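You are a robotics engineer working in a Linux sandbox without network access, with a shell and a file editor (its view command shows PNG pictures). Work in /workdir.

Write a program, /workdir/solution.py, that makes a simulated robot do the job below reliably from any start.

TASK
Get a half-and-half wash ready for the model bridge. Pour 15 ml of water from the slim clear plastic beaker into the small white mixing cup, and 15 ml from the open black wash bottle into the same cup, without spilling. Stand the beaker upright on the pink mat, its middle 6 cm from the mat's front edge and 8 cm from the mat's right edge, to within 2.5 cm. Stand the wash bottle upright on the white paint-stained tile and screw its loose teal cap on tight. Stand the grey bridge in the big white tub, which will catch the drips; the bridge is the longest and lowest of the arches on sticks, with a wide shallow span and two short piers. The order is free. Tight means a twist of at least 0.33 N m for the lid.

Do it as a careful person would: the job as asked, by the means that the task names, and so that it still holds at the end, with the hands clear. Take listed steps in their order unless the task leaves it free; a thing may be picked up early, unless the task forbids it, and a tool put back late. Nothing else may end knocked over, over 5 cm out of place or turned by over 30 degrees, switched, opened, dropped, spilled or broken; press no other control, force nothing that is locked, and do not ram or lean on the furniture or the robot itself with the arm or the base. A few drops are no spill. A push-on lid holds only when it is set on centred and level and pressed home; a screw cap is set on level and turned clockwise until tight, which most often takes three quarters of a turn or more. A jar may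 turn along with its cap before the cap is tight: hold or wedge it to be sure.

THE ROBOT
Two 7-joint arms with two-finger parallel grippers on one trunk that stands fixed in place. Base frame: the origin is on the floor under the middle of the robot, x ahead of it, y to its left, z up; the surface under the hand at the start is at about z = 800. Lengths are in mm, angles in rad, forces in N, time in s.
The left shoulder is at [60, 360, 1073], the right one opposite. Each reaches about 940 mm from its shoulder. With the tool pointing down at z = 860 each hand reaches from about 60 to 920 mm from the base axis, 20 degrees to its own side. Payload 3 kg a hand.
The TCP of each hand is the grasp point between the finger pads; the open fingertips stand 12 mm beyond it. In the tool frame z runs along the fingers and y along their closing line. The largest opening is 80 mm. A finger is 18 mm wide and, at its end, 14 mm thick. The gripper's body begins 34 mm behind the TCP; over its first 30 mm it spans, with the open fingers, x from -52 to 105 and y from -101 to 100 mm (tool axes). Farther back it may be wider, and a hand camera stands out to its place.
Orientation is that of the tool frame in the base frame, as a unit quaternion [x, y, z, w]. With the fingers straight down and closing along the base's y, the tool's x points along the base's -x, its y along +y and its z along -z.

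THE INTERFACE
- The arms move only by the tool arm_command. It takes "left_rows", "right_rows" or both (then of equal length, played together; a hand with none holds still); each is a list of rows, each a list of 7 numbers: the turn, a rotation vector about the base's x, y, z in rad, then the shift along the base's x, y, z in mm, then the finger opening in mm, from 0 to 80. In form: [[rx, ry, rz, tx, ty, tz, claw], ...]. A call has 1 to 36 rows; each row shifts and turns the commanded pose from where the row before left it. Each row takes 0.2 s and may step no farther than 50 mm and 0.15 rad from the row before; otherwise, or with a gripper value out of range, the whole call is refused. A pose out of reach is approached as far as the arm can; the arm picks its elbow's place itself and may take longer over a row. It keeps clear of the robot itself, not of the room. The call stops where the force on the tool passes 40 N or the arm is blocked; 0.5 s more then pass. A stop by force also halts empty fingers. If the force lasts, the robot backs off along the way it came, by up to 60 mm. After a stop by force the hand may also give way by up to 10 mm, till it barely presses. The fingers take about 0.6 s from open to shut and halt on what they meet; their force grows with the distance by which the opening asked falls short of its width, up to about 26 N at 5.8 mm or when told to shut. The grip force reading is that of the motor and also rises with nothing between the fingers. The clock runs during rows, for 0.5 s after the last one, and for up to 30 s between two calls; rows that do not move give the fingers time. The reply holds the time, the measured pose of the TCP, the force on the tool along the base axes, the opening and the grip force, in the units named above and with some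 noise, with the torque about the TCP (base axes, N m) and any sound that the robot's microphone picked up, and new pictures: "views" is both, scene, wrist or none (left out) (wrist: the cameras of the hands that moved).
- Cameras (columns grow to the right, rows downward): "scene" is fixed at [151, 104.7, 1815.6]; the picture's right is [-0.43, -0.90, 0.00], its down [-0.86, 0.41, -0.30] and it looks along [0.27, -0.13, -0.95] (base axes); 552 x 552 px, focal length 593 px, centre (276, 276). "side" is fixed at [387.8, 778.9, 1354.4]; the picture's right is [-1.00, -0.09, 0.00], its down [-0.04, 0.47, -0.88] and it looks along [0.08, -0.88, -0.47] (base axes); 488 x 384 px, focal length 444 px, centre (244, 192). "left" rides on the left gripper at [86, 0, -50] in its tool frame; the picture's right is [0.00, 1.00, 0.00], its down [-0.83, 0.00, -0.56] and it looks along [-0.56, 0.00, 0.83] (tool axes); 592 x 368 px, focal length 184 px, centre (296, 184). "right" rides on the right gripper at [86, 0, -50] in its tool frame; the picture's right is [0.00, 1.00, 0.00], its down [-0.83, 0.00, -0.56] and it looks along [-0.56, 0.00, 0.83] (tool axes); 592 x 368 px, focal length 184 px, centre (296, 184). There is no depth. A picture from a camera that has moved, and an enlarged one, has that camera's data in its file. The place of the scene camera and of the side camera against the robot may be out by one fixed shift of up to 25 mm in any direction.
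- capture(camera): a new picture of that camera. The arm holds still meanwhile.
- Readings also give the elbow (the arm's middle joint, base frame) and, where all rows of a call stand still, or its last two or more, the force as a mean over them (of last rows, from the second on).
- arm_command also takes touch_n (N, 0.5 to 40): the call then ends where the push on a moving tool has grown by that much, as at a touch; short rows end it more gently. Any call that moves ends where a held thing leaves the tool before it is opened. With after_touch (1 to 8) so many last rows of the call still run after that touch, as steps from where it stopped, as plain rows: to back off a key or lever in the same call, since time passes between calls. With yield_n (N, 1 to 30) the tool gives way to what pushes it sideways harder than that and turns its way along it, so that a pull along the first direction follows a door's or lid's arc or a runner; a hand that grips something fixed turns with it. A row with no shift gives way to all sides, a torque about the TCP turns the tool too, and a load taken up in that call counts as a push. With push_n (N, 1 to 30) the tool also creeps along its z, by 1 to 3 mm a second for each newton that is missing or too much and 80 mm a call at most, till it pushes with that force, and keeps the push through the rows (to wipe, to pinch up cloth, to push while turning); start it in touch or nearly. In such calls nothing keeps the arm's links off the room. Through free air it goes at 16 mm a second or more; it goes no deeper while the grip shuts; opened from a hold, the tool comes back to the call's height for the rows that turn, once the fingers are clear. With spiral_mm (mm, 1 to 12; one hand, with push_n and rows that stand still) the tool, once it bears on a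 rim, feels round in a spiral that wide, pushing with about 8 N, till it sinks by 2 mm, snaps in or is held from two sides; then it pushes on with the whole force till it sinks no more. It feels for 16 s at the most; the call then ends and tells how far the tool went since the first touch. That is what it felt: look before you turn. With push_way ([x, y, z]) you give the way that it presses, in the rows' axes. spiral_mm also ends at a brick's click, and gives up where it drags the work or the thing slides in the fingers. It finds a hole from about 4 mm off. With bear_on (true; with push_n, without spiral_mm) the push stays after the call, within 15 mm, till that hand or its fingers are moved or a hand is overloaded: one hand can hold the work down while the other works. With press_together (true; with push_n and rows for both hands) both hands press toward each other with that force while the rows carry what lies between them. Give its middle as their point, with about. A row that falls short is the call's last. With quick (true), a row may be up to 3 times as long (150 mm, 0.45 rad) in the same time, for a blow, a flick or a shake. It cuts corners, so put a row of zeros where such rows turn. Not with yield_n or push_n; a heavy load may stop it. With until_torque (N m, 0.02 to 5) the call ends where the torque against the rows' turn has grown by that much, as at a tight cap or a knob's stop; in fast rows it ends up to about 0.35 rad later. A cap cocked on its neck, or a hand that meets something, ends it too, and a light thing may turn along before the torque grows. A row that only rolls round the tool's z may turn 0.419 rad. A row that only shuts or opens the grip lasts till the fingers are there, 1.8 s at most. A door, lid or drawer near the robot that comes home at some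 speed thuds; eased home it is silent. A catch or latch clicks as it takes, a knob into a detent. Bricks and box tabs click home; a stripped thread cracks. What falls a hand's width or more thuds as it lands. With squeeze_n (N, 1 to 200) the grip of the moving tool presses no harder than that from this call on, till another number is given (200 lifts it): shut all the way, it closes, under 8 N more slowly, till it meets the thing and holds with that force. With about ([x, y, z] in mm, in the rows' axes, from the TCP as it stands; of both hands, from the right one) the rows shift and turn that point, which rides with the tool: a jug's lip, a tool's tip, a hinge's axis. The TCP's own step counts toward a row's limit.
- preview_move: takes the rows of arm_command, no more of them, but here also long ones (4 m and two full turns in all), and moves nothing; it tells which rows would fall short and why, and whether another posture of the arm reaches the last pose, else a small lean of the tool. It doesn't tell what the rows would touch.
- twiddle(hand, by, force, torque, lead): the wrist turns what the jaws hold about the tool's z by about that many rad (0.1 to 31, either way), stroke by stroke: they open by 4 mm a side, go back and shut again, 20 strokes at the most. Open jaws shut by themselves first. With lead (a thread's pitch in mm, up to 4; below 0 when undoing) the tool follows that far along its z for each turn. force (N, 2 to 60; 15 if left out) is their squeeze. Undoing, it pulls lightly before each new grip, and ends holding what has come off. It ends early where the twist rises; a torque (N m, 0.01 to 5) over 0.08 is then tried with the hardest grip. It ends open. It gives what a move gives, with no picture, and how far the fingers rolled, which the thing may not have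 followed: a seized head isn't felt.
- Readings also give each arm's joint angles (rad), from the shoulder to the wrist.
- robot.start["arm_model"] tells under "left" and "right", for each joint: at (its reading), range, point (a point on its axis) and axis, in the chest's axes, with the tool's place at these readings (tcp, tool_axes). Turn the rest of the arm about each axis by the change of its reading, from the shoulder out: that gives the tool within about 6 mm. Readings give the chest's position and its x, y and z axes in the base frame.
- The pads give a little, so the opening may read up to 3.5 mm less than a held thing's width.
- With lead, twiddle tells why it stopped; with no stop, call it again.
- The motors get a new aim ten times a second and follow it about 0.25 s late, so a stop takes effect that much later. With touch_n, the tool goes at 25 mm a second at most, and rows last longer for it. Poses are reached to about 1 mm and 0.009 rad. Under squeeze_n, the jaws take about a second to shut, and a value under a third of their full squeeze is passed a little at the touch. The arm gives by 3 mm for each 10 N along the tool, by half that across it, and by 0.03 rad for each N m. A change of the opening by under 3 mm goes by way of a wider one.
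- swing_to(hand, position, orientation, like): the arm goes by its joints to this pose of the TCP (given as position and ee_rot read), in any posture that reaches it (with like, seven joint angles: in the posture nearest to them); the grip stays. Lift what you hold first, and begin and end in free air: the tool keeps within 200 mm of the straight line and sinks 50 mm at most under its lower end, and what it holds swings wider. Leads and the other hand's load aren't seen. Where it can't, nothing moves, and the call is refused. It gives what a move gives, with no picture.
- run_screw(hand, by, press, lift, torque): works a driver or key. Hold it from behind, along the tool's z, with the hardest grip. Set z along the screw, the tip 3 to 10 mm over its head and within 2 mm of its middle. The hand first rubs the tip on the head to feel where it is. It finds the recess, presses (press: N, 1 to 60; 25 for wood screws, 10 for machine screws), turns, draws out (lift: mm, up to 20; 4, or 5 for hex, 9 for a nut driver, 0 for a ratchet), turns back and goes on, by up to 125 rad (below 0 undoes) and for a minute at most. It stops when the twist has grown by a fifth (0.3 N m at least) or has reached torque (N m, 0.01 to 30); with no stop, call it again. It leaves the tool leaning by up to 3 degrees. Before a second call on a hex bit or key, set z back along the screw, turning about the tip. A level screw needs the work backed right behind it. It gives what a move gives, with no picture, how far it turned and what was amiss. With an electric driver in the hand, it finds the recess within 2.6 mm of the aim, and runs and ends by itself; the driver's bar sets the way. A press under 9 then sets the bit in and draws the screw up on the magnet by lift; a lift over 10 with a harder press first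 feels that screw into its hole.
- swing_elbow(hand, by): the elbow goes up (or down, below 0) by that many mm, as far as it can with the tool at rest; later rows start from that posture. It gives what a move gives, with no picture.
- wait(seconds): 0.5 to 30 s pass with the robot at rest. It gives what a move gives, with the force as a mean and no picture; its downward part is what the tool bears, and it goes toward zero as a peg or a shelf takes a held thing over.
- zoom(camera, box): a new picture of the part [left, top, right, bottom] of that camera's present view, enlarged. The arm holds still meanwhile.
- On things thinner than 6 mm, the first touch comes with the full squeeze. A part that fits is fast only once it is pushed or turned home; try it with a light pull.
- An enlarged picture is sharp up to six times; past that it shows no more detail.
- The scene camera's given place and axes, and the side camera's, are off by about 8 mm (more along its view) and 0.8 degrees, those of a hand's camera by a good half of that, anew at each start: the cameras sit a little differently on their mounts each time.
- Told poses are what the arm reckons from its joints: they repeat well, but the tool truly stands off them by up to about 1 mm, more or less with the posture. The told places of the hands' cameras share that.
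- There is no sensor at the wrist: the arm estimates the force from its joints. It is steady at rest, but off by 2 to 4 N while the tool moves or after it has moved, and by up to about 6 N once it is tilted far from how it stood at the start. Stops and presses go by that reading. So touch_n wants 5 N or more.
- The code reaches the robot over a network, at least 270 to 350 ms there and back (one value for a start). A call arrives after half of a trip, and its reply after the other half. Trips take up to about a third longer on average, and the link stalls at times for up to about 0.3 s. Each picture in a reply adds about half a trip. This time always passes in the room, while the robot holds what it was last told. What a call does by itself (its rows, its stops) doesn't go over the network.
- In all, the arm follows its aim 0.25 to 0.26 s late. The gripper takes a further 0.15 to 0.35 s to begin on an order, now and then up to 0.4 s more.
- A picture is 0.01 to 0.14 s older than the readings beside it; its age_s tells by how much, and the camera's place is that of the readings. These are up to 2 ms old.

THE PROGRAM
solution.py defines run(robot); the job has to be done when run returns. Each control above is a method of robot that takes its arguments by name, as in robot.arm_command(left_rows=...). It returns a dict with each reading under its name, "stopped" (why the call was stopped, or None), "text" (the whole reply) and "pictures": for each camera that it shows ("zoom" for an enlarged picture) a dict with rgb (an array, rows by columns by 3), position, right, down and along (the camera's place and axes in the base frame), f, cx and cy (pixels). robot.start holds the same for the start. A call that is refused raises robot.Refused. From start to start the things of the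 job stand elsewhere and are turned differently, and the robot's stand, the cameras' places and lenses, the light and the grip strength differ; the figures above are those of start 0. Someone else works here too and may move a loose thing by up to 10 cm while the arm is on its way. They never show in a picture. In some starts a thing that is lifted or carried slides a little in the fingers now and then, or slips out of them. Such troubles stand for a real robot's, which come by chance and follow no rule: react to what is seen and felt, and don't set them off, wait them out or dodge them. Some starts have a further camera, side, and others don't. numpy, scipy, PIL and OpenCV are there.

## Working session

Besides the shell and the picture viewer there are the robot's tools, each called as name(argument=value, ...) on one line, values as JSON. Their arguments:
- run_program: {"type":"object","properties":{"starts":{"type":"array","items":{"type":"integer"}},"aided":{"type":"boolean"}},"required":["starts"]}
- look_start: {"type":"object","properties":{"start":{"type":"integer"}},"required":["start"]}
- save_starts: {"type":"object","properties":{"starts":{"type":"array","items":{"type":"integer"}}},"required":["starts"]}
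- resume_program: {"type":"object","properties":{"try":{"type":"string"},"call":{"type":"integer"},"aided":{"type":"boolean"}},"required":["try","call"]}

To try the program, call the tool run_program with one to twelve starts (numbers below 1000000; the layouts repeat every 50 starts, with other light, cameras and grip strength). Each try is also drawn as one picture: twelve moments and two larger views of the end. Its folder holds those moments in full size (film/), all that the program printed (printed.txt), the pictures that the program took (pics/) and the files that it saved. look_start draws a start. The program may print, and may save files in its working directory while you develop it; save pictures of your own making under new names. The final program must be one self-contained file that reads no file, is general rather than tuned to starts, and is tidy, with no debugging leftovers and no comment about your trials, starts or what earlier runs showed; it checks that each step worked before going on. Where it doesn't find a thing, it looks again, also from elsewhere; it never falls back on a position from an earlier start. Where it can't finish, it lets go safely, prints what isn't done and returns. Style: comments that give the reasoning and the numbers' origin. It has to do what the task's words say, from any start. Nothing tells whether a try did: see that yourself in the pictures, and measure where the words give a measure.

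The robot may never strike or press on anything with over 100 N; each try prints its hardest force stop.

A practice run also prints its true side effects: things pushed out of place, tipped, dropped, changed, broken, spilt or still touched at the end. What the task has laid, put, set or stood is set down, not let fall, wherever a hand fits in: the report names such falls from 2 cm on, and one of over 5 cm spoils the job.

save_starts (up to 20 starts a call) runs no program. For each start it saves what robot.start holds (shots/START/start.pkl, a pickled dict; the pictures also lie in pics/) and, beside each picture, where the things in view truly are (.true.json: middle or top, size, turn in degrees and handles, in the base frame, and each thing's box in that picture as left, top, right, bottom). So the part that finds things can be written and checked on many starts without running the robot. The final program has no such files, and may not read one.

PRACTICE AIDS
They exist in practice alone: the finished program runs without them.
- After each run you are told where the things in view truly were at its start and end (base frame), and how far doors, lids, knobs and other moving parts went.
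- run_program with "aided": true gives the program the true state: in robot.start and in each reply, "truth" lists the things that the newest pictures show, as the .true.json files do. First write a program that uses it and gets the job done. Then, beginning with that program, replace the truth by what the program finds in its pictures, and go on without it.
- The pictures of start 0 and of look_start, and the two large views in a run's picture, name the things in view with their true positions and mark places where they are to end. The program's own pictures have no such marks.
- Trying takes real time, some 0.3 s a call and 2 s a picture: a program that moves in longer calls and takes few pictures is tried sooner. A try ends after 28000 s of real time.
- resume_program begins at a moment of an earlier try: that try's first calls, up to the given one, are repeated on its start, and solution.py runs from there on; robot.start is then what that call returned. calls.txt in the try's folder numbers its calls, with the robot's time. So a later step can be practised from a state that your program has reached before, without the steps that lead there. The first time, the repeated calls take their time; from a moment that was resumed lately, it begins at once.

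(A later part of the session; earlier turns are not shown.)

View /workdir/v/c.png

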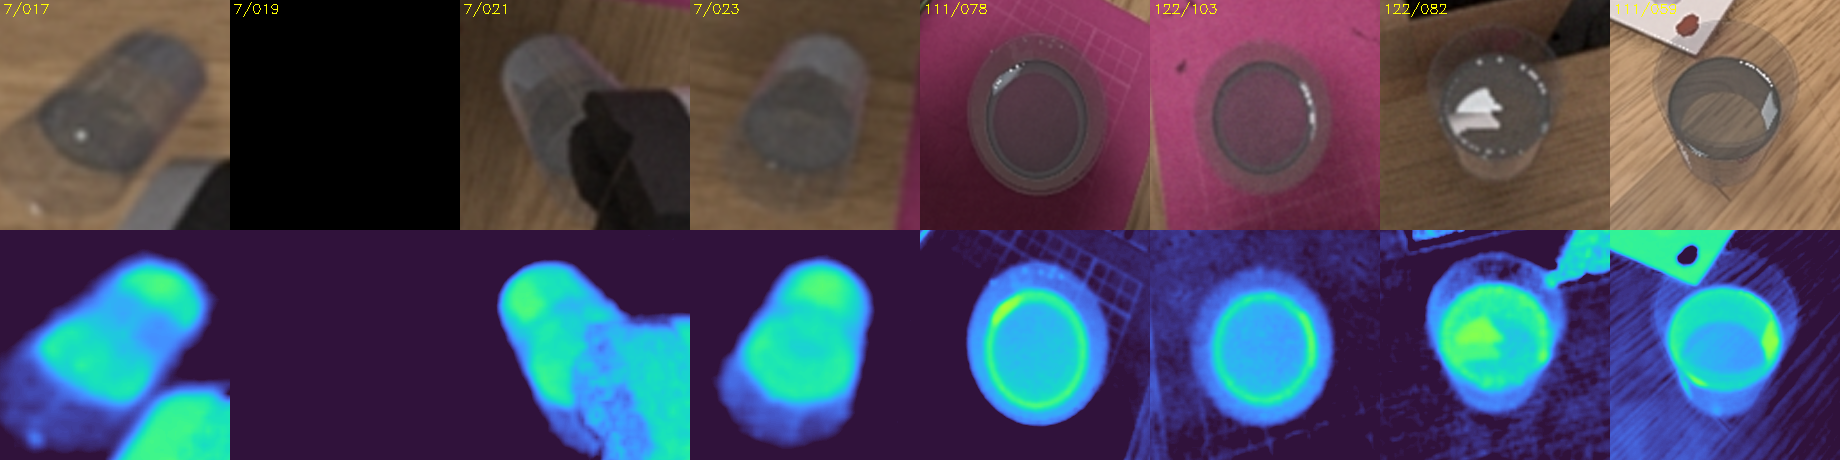

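```bash
cd /workdir/dev && wc -l src/* && cat src/a_head.py src/b_view.py src/c_things.py
```

```text
   78 src/a_head.py
  134 src/b_view.py
  124 src/c2_things.py
  116 src/c_things.py
  223 src/d_plan.py
  157 src/e_hand.py
  268 src/f_bench.py
  358 src/g_job.py
 1458 total
"""Mix a half-and-half wash, put its vessels away and stand the model bridge in the tub.

The hand cameras first survey the bench and calibrate themselves on its grain. Each step then
plans the hand, its headings and the arm's posture against a model of the bench, looks again from
close by before it grips, pours or sets down, and checks what came of it.

Lengths are in mm, in the base frame. Headings, pitches and tilts are in degrees, joints in rad.
"""
import collections
import contextlib
import itertools

import cv2
import numpy as np
from scipy.ndimage import map_coordinates
from scipy.optimize import least_squares
from scipy.spatial.distance import cdist
from scipy.spatial.transform import Rotation

TABLE = 800.0
MAT_THICKNESS = 2.0
BOOTH_FLOOR = 7.0
CUP_RADIUS, CUP_HEIGHT = 24.0, 42.0
MEASURE = 15.0              # ml from each vessel
DRAIN = 0.09                # per ml: how fully a dip of two seconds drains what stands above the lip
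HANDS = ("left", "right")
UP = np.array([0.0, 0.0, 1.0])


class Trouble(Exception):
    """A step cannot go on as it was planned."""


class Moved(Trouble):
    """A thing has been found in a new place."""


class HemmedIn(Trouble):
    """No hand has room for what is to be done with a thing."""


# ---------------------------------------------------------------------------------- geometry

def unit(heading):
    """The level direction with that heading."""
    a = np.radians(heading)
    return np.stack([np.cos(a), np.sin(a), np.zeros_like(a)], -1)


def aim(heading, pitch):
    """Tool axes with the camera's side toward heading and the fingers closing level.

    At pitch 0 the fingers point down; as it grows they point along the heading, camera on top.
    """
    heading, pitch = np.broadcast_arrays(np.asarray(heading, float), np.radians(pitch))
    ahead, c, s = unit(heading), np.cos(pitch)[..., None], np.sin(pitch)[..., None]
    x, z = c * ahead + s * UP, s * ahead - c * UP
    return np.stack([x, np.cross(z, x), z], -1)


def at_height(point, z):
    return np.array([point[0], point[1], z], float)


def grid(xs, ys, z):
    x, y = np.meshgrid(xs, ys, indexing="ij")
    return np.stack([x, y, np.full(x.shape, float(z))], -1)


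def norm(v):
    return np.linalg.norm(v, axis=-1)


def ramp(value, zero, one):
    """A soft threshold: 0 at zero, 1 at one."""
    return np.clip((value - zero) / (one - zero), 0, 1)


# ---------------------------------------------------------------------------------- pictures

class View:
    """A picture of a hand camera, with the camera's pose corrected for how it sits on its mount."""

    def __init__(self, picture, mount, wood=(0.0, 0.0), gap=80.0, hidden=()):
        axes = np.array([picture[k] for k in ("right", "down", "along")]).T
        axes = Rotation.from_matrix(axes).as_matrix()
        self.origin = np.array(picture["position"]) + axes @ mount[:3]
        self.axes = axes @ Rotation.from_rotvec(mount[3:]).as_matrix()
        self.rgb, self.f = picture["rgb"], picture["f"]
        self.centre = np.array([picture["cx"], picture["cy"]]) - 0.5
        self.wood, self.gap, self.hidden, self._maps = wood, gap, hidden, None

    def pixel(self, points):
        d = (points - self.origin) @ self.axes
        return self.centre + self.f * d[..., :2] / np.maximum(d[..., 2:], 1.0)

    def on_table(self, pixels):
        rays = np.c_[(pixels - self.centre) / self.f, np.ones(len(pixels))] @ self.axes.T
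        return self.origin + rays * (TABLE - self.origin[2]) / rays[:, 2:]

    def sample(self, points):
        """Lightness, blueness, pinkness and visibility (0 to 1) where these points show."""
        if self._maps is None:
            self._maps = self._make_maps()
        uv = self.pixel(points).astype(np.float32).reshape(-1, 2)
        count = len(uv)
        uv = np.resize(uv, (count // 1000 + 1, 1000, 2))      # remap limits a map's sides
        values = cv2.remap(self._maps, uv, None, cv2.INTER_LINEAR).reshape(-1, 4)[:count]
        return values.T.reshape(4, *points.shape[:-1])

    def shows(self, point, reach):
        """Whether all within reach of the point is in view, and from well above."""
        steep = norm(point - self.origin) < 1.8 * (self.origin - point)[2]
        return steep and self.sample(point + reach * unit(np.arange(0, 360, 45)))[3].min() > 0.9

    def _make_maps(self):
        # Colour ratios against the bare wood cancel exposure, shade and the camera's cast. The
        # mat is 0.75 pinker and 0.14 bluer than the wood; that share is taken out, so that
        # blueness is 0 on both, 0.3 through water, 0.45 on white or grey and 1.1 on teal.
        r, g, b = np.log(cv2.GaussianBlur(self.rgb.astype(np.float32), (0, 0), 0.6) + 4).transpose(2, 0, 1)
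        pink = (r + b) / 2 - g - self.wood[1]
        blue = b - r - self.wood[0] - 0.19 * pink
        # The gripper's body and fingers, traced in the picture, in units of the focal length.
        free = np.ones(r.shape, np.float32)
        inner, outer, root = self.gap / 250 - 0.04, self.gap / 200 + 0.28, self.gap / 150 + 0.72
        for s in (-1, 1):
            shape = [(s * inner, 0.21), (s * outer, 0.21), (s * root, 0.72), (s * 2, 0.72), (s * 2, 2),
                     (0, 2), (0, 0.72), (s * inner, 0.72)]
            cv2.fillPoly(free, [np.int32(self.centre + self.f * np.array(shape))], 0)
        for centre, radius in self.hidden:           # spheres round what the hand holds
            ball = centre + radius * aim(*np.mgrid[0:360:30, 0:181:30])[..., 2].reshape(-1, 3)
            cv2.fillConvexPoly(free, cv2.convexHull(np.int32(self.pixel(ball).clip(-3000, 3000))), 0)
        return np.dstack([(r + g + b) / 3, blue, pink, free]).astype(np.float32)


def wood_colour(pictures):
    """Blueness and pinkness of the bench's wood (red over green over blue) in one camera."""
    points = grid(np.arange(250, 600, 10), np.arange(-600, 600, 10), TABLE)
    _, blue, pink, free = np.hstack([View(p, np.zeros(6)).sample(points) for p in pictures])
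    wood = (free > 0.9) & (blue < -0.25) & (np.abs(pink) < 0.15)
    return np.median(blue[wood]), np.median(pink[wood])


def grain_matches(views, search):
    """Pairs of pixels in two views that show the same patch of wood, each with a weight matrix."""
    cell, half = 1.5, 14                    # 40 mm patches hold enough grain to be told apart
    points = grid(np.arange(170, 720, cell), np.arange(-700, 700, cell), TABLE)
    grain, usable = [], []
    for view in views:
        light, blue, pink, free = view.sample(points)
        grain.append(cv2.GaussianBlur(light, (0, 0), 0.6) - cv2.GaussianBlur(light, (0, 0), 5))
        steep = norm(points - view.origin) < 1.5 * (view.origin[2] - TABLE)
        wood = (free > 0.9) & steep & (np.abs(blue) < 0.15) & (np.abs(pink) < 0.15)
        usable.append(cv2.blur(wood.astype(np.float32), (2 * half + 7,) * 2) > 0.99)
    matches, wide = [], half + search
    for a, b in itertools.combinations(range(len(views)), 2):
        for i, j in np.argwhere((usable[a] & usable[b])[wide:-wide:half, wide:-wide:half]) * half + wide:
            fit = cv2.matchTemplate(grain[b][i - wide:i + wide + 1, j - wide:j + wide + 1],
                                    grain[a][i - half:i + half + 1, j - half:j + half + 1], cv2.TM_CCOEFF_NORMED)
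            r, c = np.unravel_index(fit.argmax(), fit.shape)
            if fit[r, c] < 0.65 or min(r, c) == 0 or max(r, c) == 2 * search:
                continue
            # The peak's curvature gives its place between cells, and tells that a match says
            # little along the grain.
            n = fit[r - 1:r + 2, c - 1:c + 2].astype(float)
            mixed = (n[2, 2] + n[0, 0] - n[0, 2] - n[2, 0]) / 4
            curve = -np.array([[n[2, 1] + n[0, 1] - 2 * n[1, 1], mixed], [mixed, n[1, 2] + n[1, 0] - 2 * n[1, 1]]])
            sharp, ways = np.linalg.eigh(curve)
            if sharp[0] < 0.002:
                continue
            shift = np.array([r, c]) - search + np.linalg.solve(curve, [n[2, 1] - n[0, 1], n[1, 2] - n[1, 0]]) / 2
            weight = (ways * np.sqrt(np.minimum(sharp / (1.02 - fit[r, c]), 1))).T
            matches.append((a, b, views[a].pixel(points[i, j]),
                            views[b].pixel(points[i, j] + at_height(shift * cell, 0)), weight))
    return matches


def calibrate(pictures, wood):
    """The shift and turn of a camera on its mount under which its views of the table agree."""
    mount = np.zeros(6)
    for search in (14, 4):
        matches = grain_matches([View(p, mount, wood) for p in pictures], search)
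        if len(matches) < 40:
            raise Trouble("too little of the bench is in view to calibrate a hand camera")
        first, second, pixels_a, pixels_b, weights = map(np.array, zip(*matches))

        def misses(guess):
            miss = np.zeros((len(first), 3))
            for k, picture in enumerate(pictures):
                view = View(picture, guess)
                miss[first == k] += view.on_table(pixels_a[first == k])
                miss[second == k] -= view.on_table(pixels_b[second == k])
            return (weights @ miss[:, :2, None]).ravel()

        for scale in (2, 0.3):
            mount = least_squares(misses, mount, loss="cauchy", f_scale=scale, x_scale=[1] * 3 + [0.003] * 3).x
    return mount


def find_mat_corner(views):
    """The front right corner of the pink mat, whose edges run along the bench's."""
    xs, ys = np.arange(300, 900, 2.0), np.arange(-800, 800, 2.0)
    _, _, pink, free = np.stack([v.sample(grid(xs, ys, TABLE + MAT_THICKNESS)) for v in views], 1)
    seen = free > 0.9
    mat = ((pink > 0.37) & seen).sum(0) > 0.5 * np.maximum(seen.sum(0), 1)
    rows = np.flatnonzero(mat.sum(1) * 2 > 500)                  # the mat is 940 wide
    if not len(rows):
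        raise Trouble("the pink mat is not in view")
    columns = np.flatnonzero(mat[rows[0]:rows[0] + 60].mean(0) > 0.5)
    return np.array([xs[rows[0]] - 1, ys[columns[0]] - 1, TABLE])


# ---------------------------------------------------------------------------------- things

COARSE = (2.5, 3.5)         # reaches across the error of a place from a 4 mm grid


class Thing:
    """A thing of known shape and colour; place is the middle of its foot, once it is found.

    blue and dark are the ranges of its top's blueness and of how much darker that is than what
    lies around it. step is the change of blueness to expect across its outline.
    """

    yaws = np.zeros(1)

    def __init__(self, name, radius, height, blue, dark, step):
        self.name, self.radius, self.height = name, radius, height
        self.blue, self.dark, self.step = blue, dark, step
        self.place, self.yaw, self.seen = None, 0.0, False

    def columns(self):
        """Upright cylinders (middle of the top, radius) that cover the thing."""
        return [(self.place + self.height * UP, self.radius)]

    def contrast(self, lighter, bluer):
        """How much a step from outside to inside looks like the thing's outline; 1 is as expected."""
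        return bluer / self.step

    def match(self, views, places, yaws, reach, limit=1.0):
        """How well the thing would explain the pictures (0 to 1) at each of these poses.

        The step is taken between points that lie reach (pixels, mm at least) to either side of the outline.
        """
        total, count = np.zeros((2, len(places)))
        for view in views:
            points, normals, weights, face = self.outline(view.origin, places, yaws)
            across = normals * np.maximum(reach[0] * norm(points - view.origin) / view.f, reach[1])[..., None]
            inside, outside = view.sample(points - across), view.sample(points + across)
            seen = weights * inside[3] * outside[3]
            share = seen / (seen.sum(1, keepdims=True) + 1e-6)
            edge = (share * np.clip(self.contrast(*(inside - outside)[:2]), -0.3, limit)).sum(1)
            light, blue, _, free = view.sample(face)
            dark = (share * outside[0]).sum(1, keepdims=True) - light
            fits = ramp(np.abs(blue - np.clip(blue, *self.blue)), 0.08, 0)
            fits *= ramp(np.abs(dark - np.clip(dark, *self.dark)), 0.25, 0)
            trust = ramp(seen.sum(1) / weights.sum(1), 0.55, 0.85)
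            total += trust * edge * (fits * free).sum(1) / (free.sum(1) + 1e-6)
            count += trust
        return total / np.maximum(count, min(len(views), 2))

    def search(self, views, places):
        """The best of these places, refined, with its yaw and its match."""
        _, blue, _, free = np.stack([v.sample(places[:, None] + self.core) for v in views], 1)
        places = places[((blue > self.blue[0] - 0.1) * free).sum((0, 2)) > 0.65 * free.sum((0, 2))]
        if not len(places):
            return None, 0.0, 0.0
        scores = np.array([self.match(views, places, np.full(len(places), yaw), COARSE) for yaw in self.yaws])
        k, i = np.unravel_index(scores.argmax(), scores.shape)
        place, yaw = places[i], self.yaws[k]
        for pitch, reach in ((1.8, (2.0, 2.0)), (0.7, (1.2, 0.8)), (0.2, (1.0, 0.4))):
            span = pitch * np.arange(-3, 4)
            turns = yaw + (span if len(self.yaws) > 1 else self.yaws)
            near = np.tile(place + grid(span, span, 0).reshape(-1, 3), (len(turns), 1))
            turns = np.repeat(turns, len(span) ** 2)
            best = self.match(views, near, turns, reach, 1.5).argmax()
            place, yaw = near[best], turns[best]
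        return place, yaw, self.match(views, place[None], np.array([yaw]), COARSE)[0]


class Round(Thing):
    """A round thing. What shows of it clearly is a cone between two rings (radius, height)."""

    def __init__(self, name, radius, height, low, high, **colour):
        super().__init__(name, radius, height, **colour)
        self.low, self.high = low, high
        self.spheres = np.array([(0, 0, z, radius + 3) for z in np.linspace(min(15, height / 2), max(height - 14, height / 2), 4)])
        self.core = 0.6 * high[0] * unit(np.arange(0, 360, 45)) + high[1] * UP

    def outline(self, eye, places, yaws):
        """The far part of the upper ring, the near part of the lower and the two sides between."""
        (r0, z0), (r1, z1) = self.low, self.high
        away = places + z0 * UP - eye
        level = np.hypot(away[:, :1], away[:, 1:2]) + 1e-6
        graze = np.arccos(np.clip(((r1 - r0) / (z1 - z0) * away[:, 2:] - r0) / level, -1, 1))
        ring = np.tile(np.linspace(-np.pi, np.pi, 36, endpoint=False), (len(places), 1))
        side, one = np.tile(np.linspace(0.1, 0.9, 6), (len(places), 1)), np.ones(6)
        angle = np.hstack([ring, graze * one, -graze * one]) + np.arctan2(away[:, 1:2], away[:, :1])
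        rise = np.hstack([np.abs(ring) <= graze, side, side])[..., None]
        normals = unit(np.degrees(angle))
        points = places[:, None] + normals * (r0 + rise * (r1 - r0)) + (z0 + rise * (z1 - z0)) * UP
        length = np.sin(graze) * level / norm(away)[:, None] * (z1 - z0) / r1 * one
        return points, normals, np.hstack([np.ones_like(ring), length, length]), places[:, None] + self.core


class Flat(Thing):
    """A thing that lies flat, given by its corners about a point well inside it."""

    def __init__(self, name, corners, height, yaws, **colour):
        super().__init__(name, norm(np.array(corners, float)).max(), height, **colour)
        corners, points, normals = np.array([at_height(c, 0) for c in corners]), [], []
        sense = np.sign(np.cross(corners, np.roll(corners, -1, 0))[:, 2].sum())
        for a, b in zip(corners, np.roll(corners, -1, 0)):
            n = max(1, int(norm(b - a) / 9))
            points += [a + (b - a) * (k + 0.5) / n for k in range(n)]
            normals += [sense * np.cross(b - a, UP) / norm(b - a)] * n
        self.yaws, self.points, self.normals = yaws, np.array(points), np.array(normals)
        self.core = (norm(self.points).min() - 6) * unit(np.arange(0, 360, 45)) + height * UP

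    def outline(self, eye, places, yaws):
        """The upper edge of the sides that face away, the middle of those that face the camera."""
        axes = np.stack([unit(yaws), unit(yaws + 90)], 1)
        top = places[:, None] + self.points[:, :2] @ axes + self.height * UP
        normals = self.normals[:, :2] @ axes
        facing = ((top - eye) * normals).sum(-1, keepdims=True) < 0
        return top - facing * self.height / 2 * UP, normals, np.ones(top.shape[:2]), top - 6 * normals
```

```bash
cd /workdir/dev && cat src/c2_things.py src/d_plan.py
```

```text
class Tile(Flat):
    def __init__(self):
        super().__init__("tile", [(50, 50), (-50, 50), (-50, -50), (50, -50)], 7, np.arange(0, 90, 7.5),
                         blue=(0.35, 0.6), dark=(-1.2, -0.2), step=0.35)


class Bridge(Flat):
    """Its place is the middle of the pier with the stick; its x runs from there along the deck."""

    END = 112.5

    def __init__(self):
        corners = [(-13, 27), (112, 27), (113, -28), (87, -28), (85, 2), (49, 10), (13.5, 3), (13, -27), (-13, -27)]
        super().__init__("bridge", corners, 9, np.arange(0, 360, 4.0), blue=(0.36, 0.7), dark=(-0.2, 1.8), step=0.2)
        plate = [(x, y, 5, 17) for x in (0, 33, 66, 99) for y in (-14, 14)]
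        self.spheres = np.array(plate + [(-17, -48, 1, 9), (-31, -78, 1, 9)], float)
        self.stood = False

    def columns(self):
        if self.stood:                      # its pier and stick stand out of the tub
            return [(self.place + 140 * UP, 110)]
        return [(self.place + x * unit(self.yaw) + self.height * UP, 34) for x in (8, 50, 92)]


class Vessel(Round):
    """What is poured from. mouth is its radius at the lip, flare the lean of its wall below the lip.

    It is held over the cup at the tilt ready and begins to run at the tilt onset. From there on,
    each degree brings another rate ml above its lip.
    """

    def __init__(self, name, radius, height, low, high, mouth, flare, ready, onset, rate, **colour):
        super().__init__(name, radius, height, low, high, **colour)
        self.mouth, self.flare, self.ready, self.onset, self.rate = mouth, flare, ready, onset, rate
        self.poured = 0.0

    def lip(self, tilt):
        """How far short of the cup's middle the lip is at that tilt, and how high above the table.

        It pours near the middle, so that a dribble down the wall still lands inside; when ready it
        draws back for the camera. Its wall stays 5 mm from the cup's rim, its foot 12 from the table.
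        """
        short, a = np.interp(tilt, (self.ready, self.onset - 3), (16, 4)), np.radians(tilt)
        over_rim = CUP_HEIGHT + (CUP_RADIUS - short) / np.tan(a + np.radians(self.flare)) + 5 / np.sin(a)
        return short, np.maximum(over_rim, self.height * np.cos(a) + (self.radius - self.mouth) * np.sin(a) + 12)

    def tilt_for(self, ml):
        """The tilt of a dip that gives so much more.

        Flow over a lip goes about with the square of the volume e above it, so that a dip lets
        e - 1 / (1 / e + DRAIN) out.
        """
        above = ml / 2 + np.sqrt(ml ** 2 / 4 + ml / DRAIN)
        return self.onset + (self.poured + above) / self.rate

    def learn(self, tilt, poured):
        """Book a dip, and correct the onset by what it gave."""
        self.onset += np.clip(tilt - self.tilt_for(max(poured - self.poured, 0)), -2, 4)
        self.poured = max(poured, self.poured)

    def done(self):
        return self.poured > MEASURE - 0.7


class Bottle(Vessel):
    COLLAR = np.vstack([r * unit(np.arange(0, 360, 10)) for r in (14.8, 16.2)]) + 73.5 * UP

    def search(self, views, places):
        """Its outline changes with its level; from close by, the teal collar under its neck gives its axis."""
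        place, yaw, match = super().search(views, places)
        if match > 0 and len(views) == 1 and norm(views[0].origin - place) < 320:
            for pitch in (1.0, 0.2):
                span = pitch * np.arange(-8, 9)
                near = place + grid(span, span, 0).reshape(-1, 3)
                _, blue, _, free = views[0].sample(near[:, None] + self.COLLAR)
                place = near[(blue @ free.min(0) - 0.01 * norm(near - place)).argmax()]
        return place, yaw, match


def fit_circle(view, middle, radii, by_colour):
    """The level circle near middle that is darker inside than out or, by colour, bluer.

    Gives its middle, its radius and the size of the step that half of it reaches.
    """
    ways = unit(np.arange(0, 360, 5))
    values = view.sample(middle + radii[:, None, None] * ways)
    # The least lightness from there outward: a glint inside the edge then makes no step.
    rising = -values[1] if by_colour else np.minimum.accumulate(values[0, ::-1])[::-1]
    span = int(round(1.2 / (radii[1] - radii[0])))
    steps, seen = rising[span:] - rising[:-span], values[3].min(0) > 0.9
    if seen.sum() < len(ways) / 2:
        return middle, 0.0, 0.0
    # The middle of each ray's strongest step.
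    rows = np.arange(len(steps))[:, None]
    weight = np.maximum(steps - 0.6 * steps.max(0), 0) * (np.abs(rows - steps.argmax(0)) <= span) + 1e-9
    reach = (radii[span:] + radii[:-span]) / 2 @ weight / weight.sum(0)
    edge = (ways * reach[:, None])[seen, :2]
    circle = np.r_[0, 0, np.median(norm(edge))]
    for scale in (2, 0.2):
        fit = least_squares(lambda c: norm(edge - c[:2]) - c[2], circle, loss="cauchy", f_scale=scale)
        circle = fit.x
    return middle + at_height(circle, 0), circle[2], np.median(steps.max(0)[seen] * (np.abs(fit.fun) < 0.7))


def read_level(view, cup):
    """The ml in the cup, from how wide its surface looks within the rim from above; None if none shows."""
    rim, rim_radius, step = fit_circle(view, cup.place + CUP_HEIGHT * UP, np.arange(21, 28, 0.1), True)
    if step < 0.1:
        return None
    # The wash is darker than the cup by 0.7 or more. Water on top of it may look clear, and bluer by 0.2.
    for by_colour, least in ((False, 0.45), (True, 0.08)):
        _, radius, step = fit_circle(view, rim, np.arange(8, 22.5, 0.1), by_colour)
        if step > least:
            break
    else:
        return None
    # The surface's radius would grow from 16 mm at the table to 22 at the rim.
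    flare = 6 / CUP_HEIGHT
    above = (view.origin[2] - rim[2]) * CUP_RADIUS / rim_radius
    slope = radius / (view.origin[2] - rim[2])
    level = (slope * (above + CUP_HEIGHT) - 16) / (slope + flare)
    # The liquid is a frustum; the cup's floor and the meniscus take 3.5 mm of its height.
    return max(np.pi * ((16 + flare * (level - 3.5)) ** 3 - 16 ** 3) / (3000 * flare), 0.0)

# ---------------------------------------------------------------------------------- planning

# What always stands at the same place beside the mat, as boxes (x from, to, y from, to, z from,
# to) measured from the mat's front right corner on the table.
FURNISHINGS = [
    *[(35 + 17 * k, 520, y, y + 6, 0, 152 + 27 * k) for k in range(9) for y in (492, 907)],  # booth sides
    (170, 520, 485, 920, 338, 400), (385, 520, 485, 920, 0, 400),       # booth roof and filter
    (352, 520, 485, 920, 0, 35), (365, 400, 640, 770, 0, 62),           # its ledge, the stone portal
    (288, 400, 785, 905, 0, 50), (280, 345, 730, 800, 0, 20),           # the brick portal and its stick
    (130, 250, 805, 867, 0, 17), (178, 275, 717, 797, 0, 17),           # wing walls in the booth
    (25, 320, 245, 450, 0, 12), (140, 170, 15, 205, 0, 14),             # castings and brush on the mat
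    (186, 234, 36, 84, 0, 45), (225, 295, -105, -35, 0, 85),            # blue cup, rinse jar
    (225, 275, -330, -160, 0, 30), (60, 150, -555, -470, 0, 220),       # brush rest, yellow bottle
    (45, 200, 975, 1025, 0, 105), (10, 80, 1050, 1150, 0, 35),          # airbrush, sponge
    (30, 140, 1270, 1370, 0, 300), (370, 700, -620, 485, 0, 250),       # spray bottle, paints at the back
]
# The robot's camera mast and the feet of its arms, in the base frame.
STAND = [(-215, -145, -30, 40, 0, 2000), (-15, 135, 285, 435, 0, 1130), (-15, 135, -435, -285, 0, 1130)]

# Spheres (x, y, z, radius) that cover the gripper's body, its camera and the wrist, in the tool frame.
GRIPPER = np.array([(0, y, z, 24) for y in np.linspace(-81, 81, 7) for z in (-55, -90)] + [
    (-35, 0, -63, 24), (93, 0, -66, 20), (60, 0, -82, 18), (0, 60, -125, 30), (0, -60, -125, 30),
    (0, 0, -150, 46), (0, 0, -195, 50), (0, 0, -240, 48)])
NOTHING = np.zeros((0, 4))

# One stop on a route. poses has a row (x, y, z, heading, pitch) for each way of making it. On the
# way there the fingers are gap apart, carry the spheres in load and may come close to what is in near.
Stop = collections.namedtuple("Stop", "name poses gap load near", defaults=(80, NOTHING, ()))


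def poses(point, headings, pitch, held=(0, 0, 0)):
    """The poses that bring the point held (tool frame) to point, one for each heading."""
    places = point - aim(headings, pitch) @ np.array(held, float)
    return np.stack(np.broadcast_arrays(*np.moveaxis(places, -1, 0), headings, pitch), -1).astype(float)


def raised(pose, up, back=0):
    """The pose, or poses, so much higher and so much farther back against the heading."""
    pose = np.array(pose)
    pose[..., :3] += up * UP - back * unit(pose[..., 3])
    return pose


class Chain:
    """An arm's kinematics and bulk, for many postures at once."""

    def __init__(self, model, chest, sign):
        self.zero, self.sign = np.array(model["at"]), sign
        self.low, self.high = np.array(model["range"]).T
        self.point, self.tcp = np.array(model["point"]) + chest, np.array(model["tcp"]) + chest
        self.axis = np.array(model["axis"]) / norm(np.array(model["axis"]))[:, None]
        self.skew = np.array([np.cross(np.eye(3), a) for a in self.axis])
        self.tool = Rotation.from_matrix(np.array(model["tool_axes"]).T).as_matrix()

    def forward(self, q):
        """The tool's place and axes, and a point and the direction of each joint's axis."""
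        d = (q - self.zero)[..., None, None]
        turns = np.eye(3) + np.sin(d) * self.skew + (1 - np.cos(d)) * (self.skew @ self.skew)
        turn, shift = np.eye(3), np.zeros(3)
        points, axes = np.zeros((2, len(q), 7, 3))
        for i in range(7):
            points[:, i], axes[:, i] = turn @ self.point[i] + shift, turn @ self.axis[i]
            turn = turn @ turns[:, i]
            shift = points[:, i] - turn @ self.point[i]
        return turn @ self.tcp + shift, turn @ self.tool, points, axes

    def follow(self, q, goal, rounds):
        """Steps of least joint motion toward the poses, as the robot takes them, and the miss in mm."""
        wanted = aim(goal[:, 3], goal[:, 4])
        for _ in range(rounds):
            place, tool, points, axes = self.forward(q)
            turn = np.cross(tool, wanted, axis=1).sum(2) / 2
            turn /= np.sqrt(np.maximum(1 + (tool * wanted).sum((1, 2)), 1e-6))[:, None] / 2
            miss = np.hstack([(goal[:, :3] - place) / 1000, 0.3 * turn])
            rates = np.concatenate([np.cross(axes, place[:, None] - points) / 1000, 0.3 * axes], 2)
            step = rates @ np.linalg.solve(rates.transpose(0, 2, 1) @ rates + 1e-5 * np.eye(6), miss[..., None])
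            step = step[..., 0] / np.maximum(1, np.abs(step).max(1) / 0.5)
            q = np.clip(q + step, self.low, self.high)
        return q, 1000 * norm(miss)

    def margin(self, q):
        """How far the nearest joint is from its stop. Past 2.6 the wrist folds onto the forearm."""
        return np.minimum(np.minimum(q - self.low, self.high - q).min(1), 2.6 - q[:, 5])

    def spheres(self, q, gap, load):
        """Centres and radii of spheres that cover the load, the fingers, the gripper and the arm."""
        place, tool, points, axes = self.forward(q)
        fingers = [(0, s * (gap / 2 + y), z, r) for s in (-1, 1)
                   for y, z, r in ((7.5, 3, 9.5), (11, -12, 12), (14, -27, 14))]
        hand = np.vstack([load, fingers, GRIPPER])
        # The forearm bulges to one side of the wrist: (back along it, sideways, radius).
        back, side, radii = np.array([(0, -5, 52), (0, 40, 52), (0, 80, 52), (60, 85, 42), (130, 80, 38),
                                      (200, 55, 46), (240, 0, 62), (310, 0, 62), (380, 0, 62)]).T
        forearm = points[:, 4:5] + self.sign * (axes[:, 4:5] * back[:, None] - axes[:, 5:6] * side[:, None])
        elbow = points[:, 3:4] + axes[:, 3:4] * np.array([[-50], [50]])
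        centres = np.hstack([place[:, None] + hand[:, :3] @ tool.transpose(0, 2, 1), forearm, elbow])
        return centres, np.r_[hand[:, 3], radii, 65, 65]


class Room:
    """Distances to everything that a hand must keep clear of."""

    CELL, LOW, HIGH = 8.0, np.array([-350, -1100, TABLE - 8]), np.array([1100, 1150, 1450])

    def __init__(self, corner, things):
        self.corner, self.things = corner, things
        ticks = [np.arange(a, b, self.CELL, dtype=np.float32) for a, b in zip(self.LOW, self.HIGH)]
        squares = np.float32(np.inf)
        for box in np.vstack([FURNISHINGS + np.repeat(corner, 2), STAND]).astype(np.float32):
            x, y, z = [(t - np.clip(t, *span)) ** 2 for t, span in zip(ticks, box.reshape(3, 2))]
            squares = np.minimum(squares, x[:, None, None] + y[:, None] + z)
        self.field = np.sqrt(squares)

    def distance(self, points, skip=()):
        cells = np.moveaxis((points - self.LOW) / self.CELL, -1, 0)
        distance = map_coordinates(self.field, cells, order=1, mode="nearest")
        for thing in self.things:
            if thing.place is not None and thing not in skip:
                for (x, y, top), radius in thing.columns():
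                    beside = np.maximum(np.hypot(points[..., 0] - x, points[..., 1] - y) - radius, 0)
                    distance = np.minimum(distance, np.hypot(beside, np.maximum(points[..., 2] - top, 0)))
        return distance


class Planner:
    """Chooses one way for each group of stops, so that one arm can make them all in a row.

    Costs are in seconds of motion; coming near an obstacle or a joint's stop costs extra.
    """

    BEAM = 48

    def __init__(self, room, hand, other):
        self.room, self.hand, self.chain = room, hand, hand.chain
        centres, self.other_radii = other.chain.spheres(other.joints()[None], 80, NOTHING)
        self.other = centres[0]

    def clearance(self, q, gap, load, near):
        centres, radii = self.chain.spheres(q, gap, load)
        distance = self.room.distance(centres, near)
        body = slice(len(load) + 6, None)            # only the load and the fingers may reach the table
        distance[:, body] = np.minimum(distance[:, body], centres[:, body, 2] - TABLE)
        close = norm(centres - self.other.mean(0)) < 550
        distance[close] = np.minimum(distance[close], (cdist(centres[close], self.other) - self.other_radii).min(1))
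        return (distance - radii).min(1)

    @staticmethod
    def price(clear, margin):
        cost = 15 * ramp(clear, 30, 0) ** 2 + 100 * ramp(clear, 7, -1)
        cost += 15 * ramp(margin, 0.35, 0) ** 2 + 100 * ramp(margin, 0.1, 0.02)
        return np.where((clear > -1) & (margin > 0.02), cost, np.inf)

    def travel(self, q, start, end, stop):
        """The postures after straight moves from start to end, and the moves' costs."""
        q, way = q.copy(), end - start
        steps = np.ceil(np.maximum(norm(way[:, :3]) / 25, norm(way[:, 3:]) / 10) + 1e-6)
        (clear, margin), haste = np.full((2, len(q)), 1000.0), np.zeros(len(q))
        for k in range(1, int(steps.max()) + 1):
            on = np.flatnonzero((k <= steps) & np.isfinite(self.price(clear, margin)))
            if not len(on):
                break
            new, miss = self.chain.follow(q[on], start[on] + way[on] * (k / steps[on])[:, None], 2)
            haste[on] = np.maximum(haste[on], np.abs(new - q[on]).max(1))      # grows near a singularity
            margin[on] = np.minimum(margin[on], self.chain.margin(new) * (miss < 25) * (haste[on] < 0.65))
            clear[on] = np.minimum(clear[on], self.clearance(new, *stop[2:]))
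            q[on] = new
        return q, 0.25 * steps + 15 * ramp(haste, 0.25, 0.65) ** 2 + self.price(clear, margin)

    def swings(self, stop):
        """The postures at a stop that the arm can swing to: which pose each is for, it, and its cost."""
        now, tries = self.hand.joints(), max(30, 300 // len(stop.poses))
        option = np.repeat(np.arange(len(stop.poses)), tries)
        spread = np.random.default_rng(0).uniform(-1, 1, (len(option), 7))
        q = np.array([0, 0, 0, 2.2, 0, 1.2, -0.8]) + spread * [1.4, 1.0, 1.8, 0.5, 1.3, 0.7, 2.7]
        q[::tries] = now
        q, miss = self.chain.follow(q, stop.poses[option], 18)
        good = np.flatnonzero((miss < 1) & (self.chain.margin(q) > 0.1))
        good = good[np.unique(np.c_[option, np.round(q / 0.45)][good], axis=0, return_index=True)[1]]
        option, q = option[good], q[good]
        # A swing moves the joints evenly, but only about to the posture asked: it gets 8 mm more room.
        clear = np.min([self.clearance(now + part * (q - now), 80, NOTHING, ()) for part in np.linspace(0.06, 1, 17)], 0)
        twisted = np.abs(q[:, 2]) + np.abs(q[:, 4])
        return option, q, 1.4 * np.abs(q - now).max(1) + twisted + self.price(clear - 8, self.chain.margin(q))

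    def best(self, cost, option):
        """The cheapest candidates, spread over the ways rather than all from one."""
        order = np.argsort(cost)[:np.isfinite(cost).sum()]
        rank = np.zeros(len(order))
        for way in np.unique(option):
            rank[option[order] == way] = np.arange((option[order] == way).sum())
        return order[np.argsort(cost[order] + 1.5 * rank)[:self.BEAM]]

    def plan(self, groups, swing=False):
        """The cost and the route: each stop's pose by its name, and under "posture" the first posture."""
        q, pose, cost, trail = self.hand.joints()[None], self.hand.pose()[None], np.zeros(1), {}
        for group in groups:
            first = group[0].poses
            if swing and not trail:
                option, q, cost = self.swings(group[0])
                pose, wrap, trail = first[option], np.zeros(len(q)), {"posture": q}
            else:
                # Every way from every candidate, turning either way round as far as the wrist might.
                source, option, other_way = np.indices((len(q), len(first), 2)).reshape(3, -1)
                turn = (first[option, 3] - pose[source, 3]) % 360 - 360 * other_way
                wrap = pose[source, 3] + turn - first[option, 3]
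                roll = q[source, 6] + self.chain.sign * np.radians(turn)
                q, pose, trail = q[source], pose[source], {k: v[source] for k, v in trail.items()}
                beyond = np.abs(roll - np.clip(roll, self.chain.low[6], self.chain.high[6]))
                cost = np.where(beyond < 1, cost[source], np.inf)
            for stop in group:
                on = np.flatnonzero(np.isfinite(cost))
                if not len(on):
                    return np.inf, None
                end = trail[stop.name] = stop.poses[option] + np.outer(wrap, [0, 0, 0, 1, 0])
                q = q.copy()
                q[on], price = self.travel(q[on], pose[on], end[on], stop)
                cost[on] += price
                pose = end
            keep = self.best(cost, option)
            q, pose, cost, trail = q[keep], pose[keep], cost[keep], {k: v[keep] for k, v in trail.items()}
        return (cost[0], {k: v[0] for k, v in trail.items()}) if len(cost) else (np.inf, None)
```

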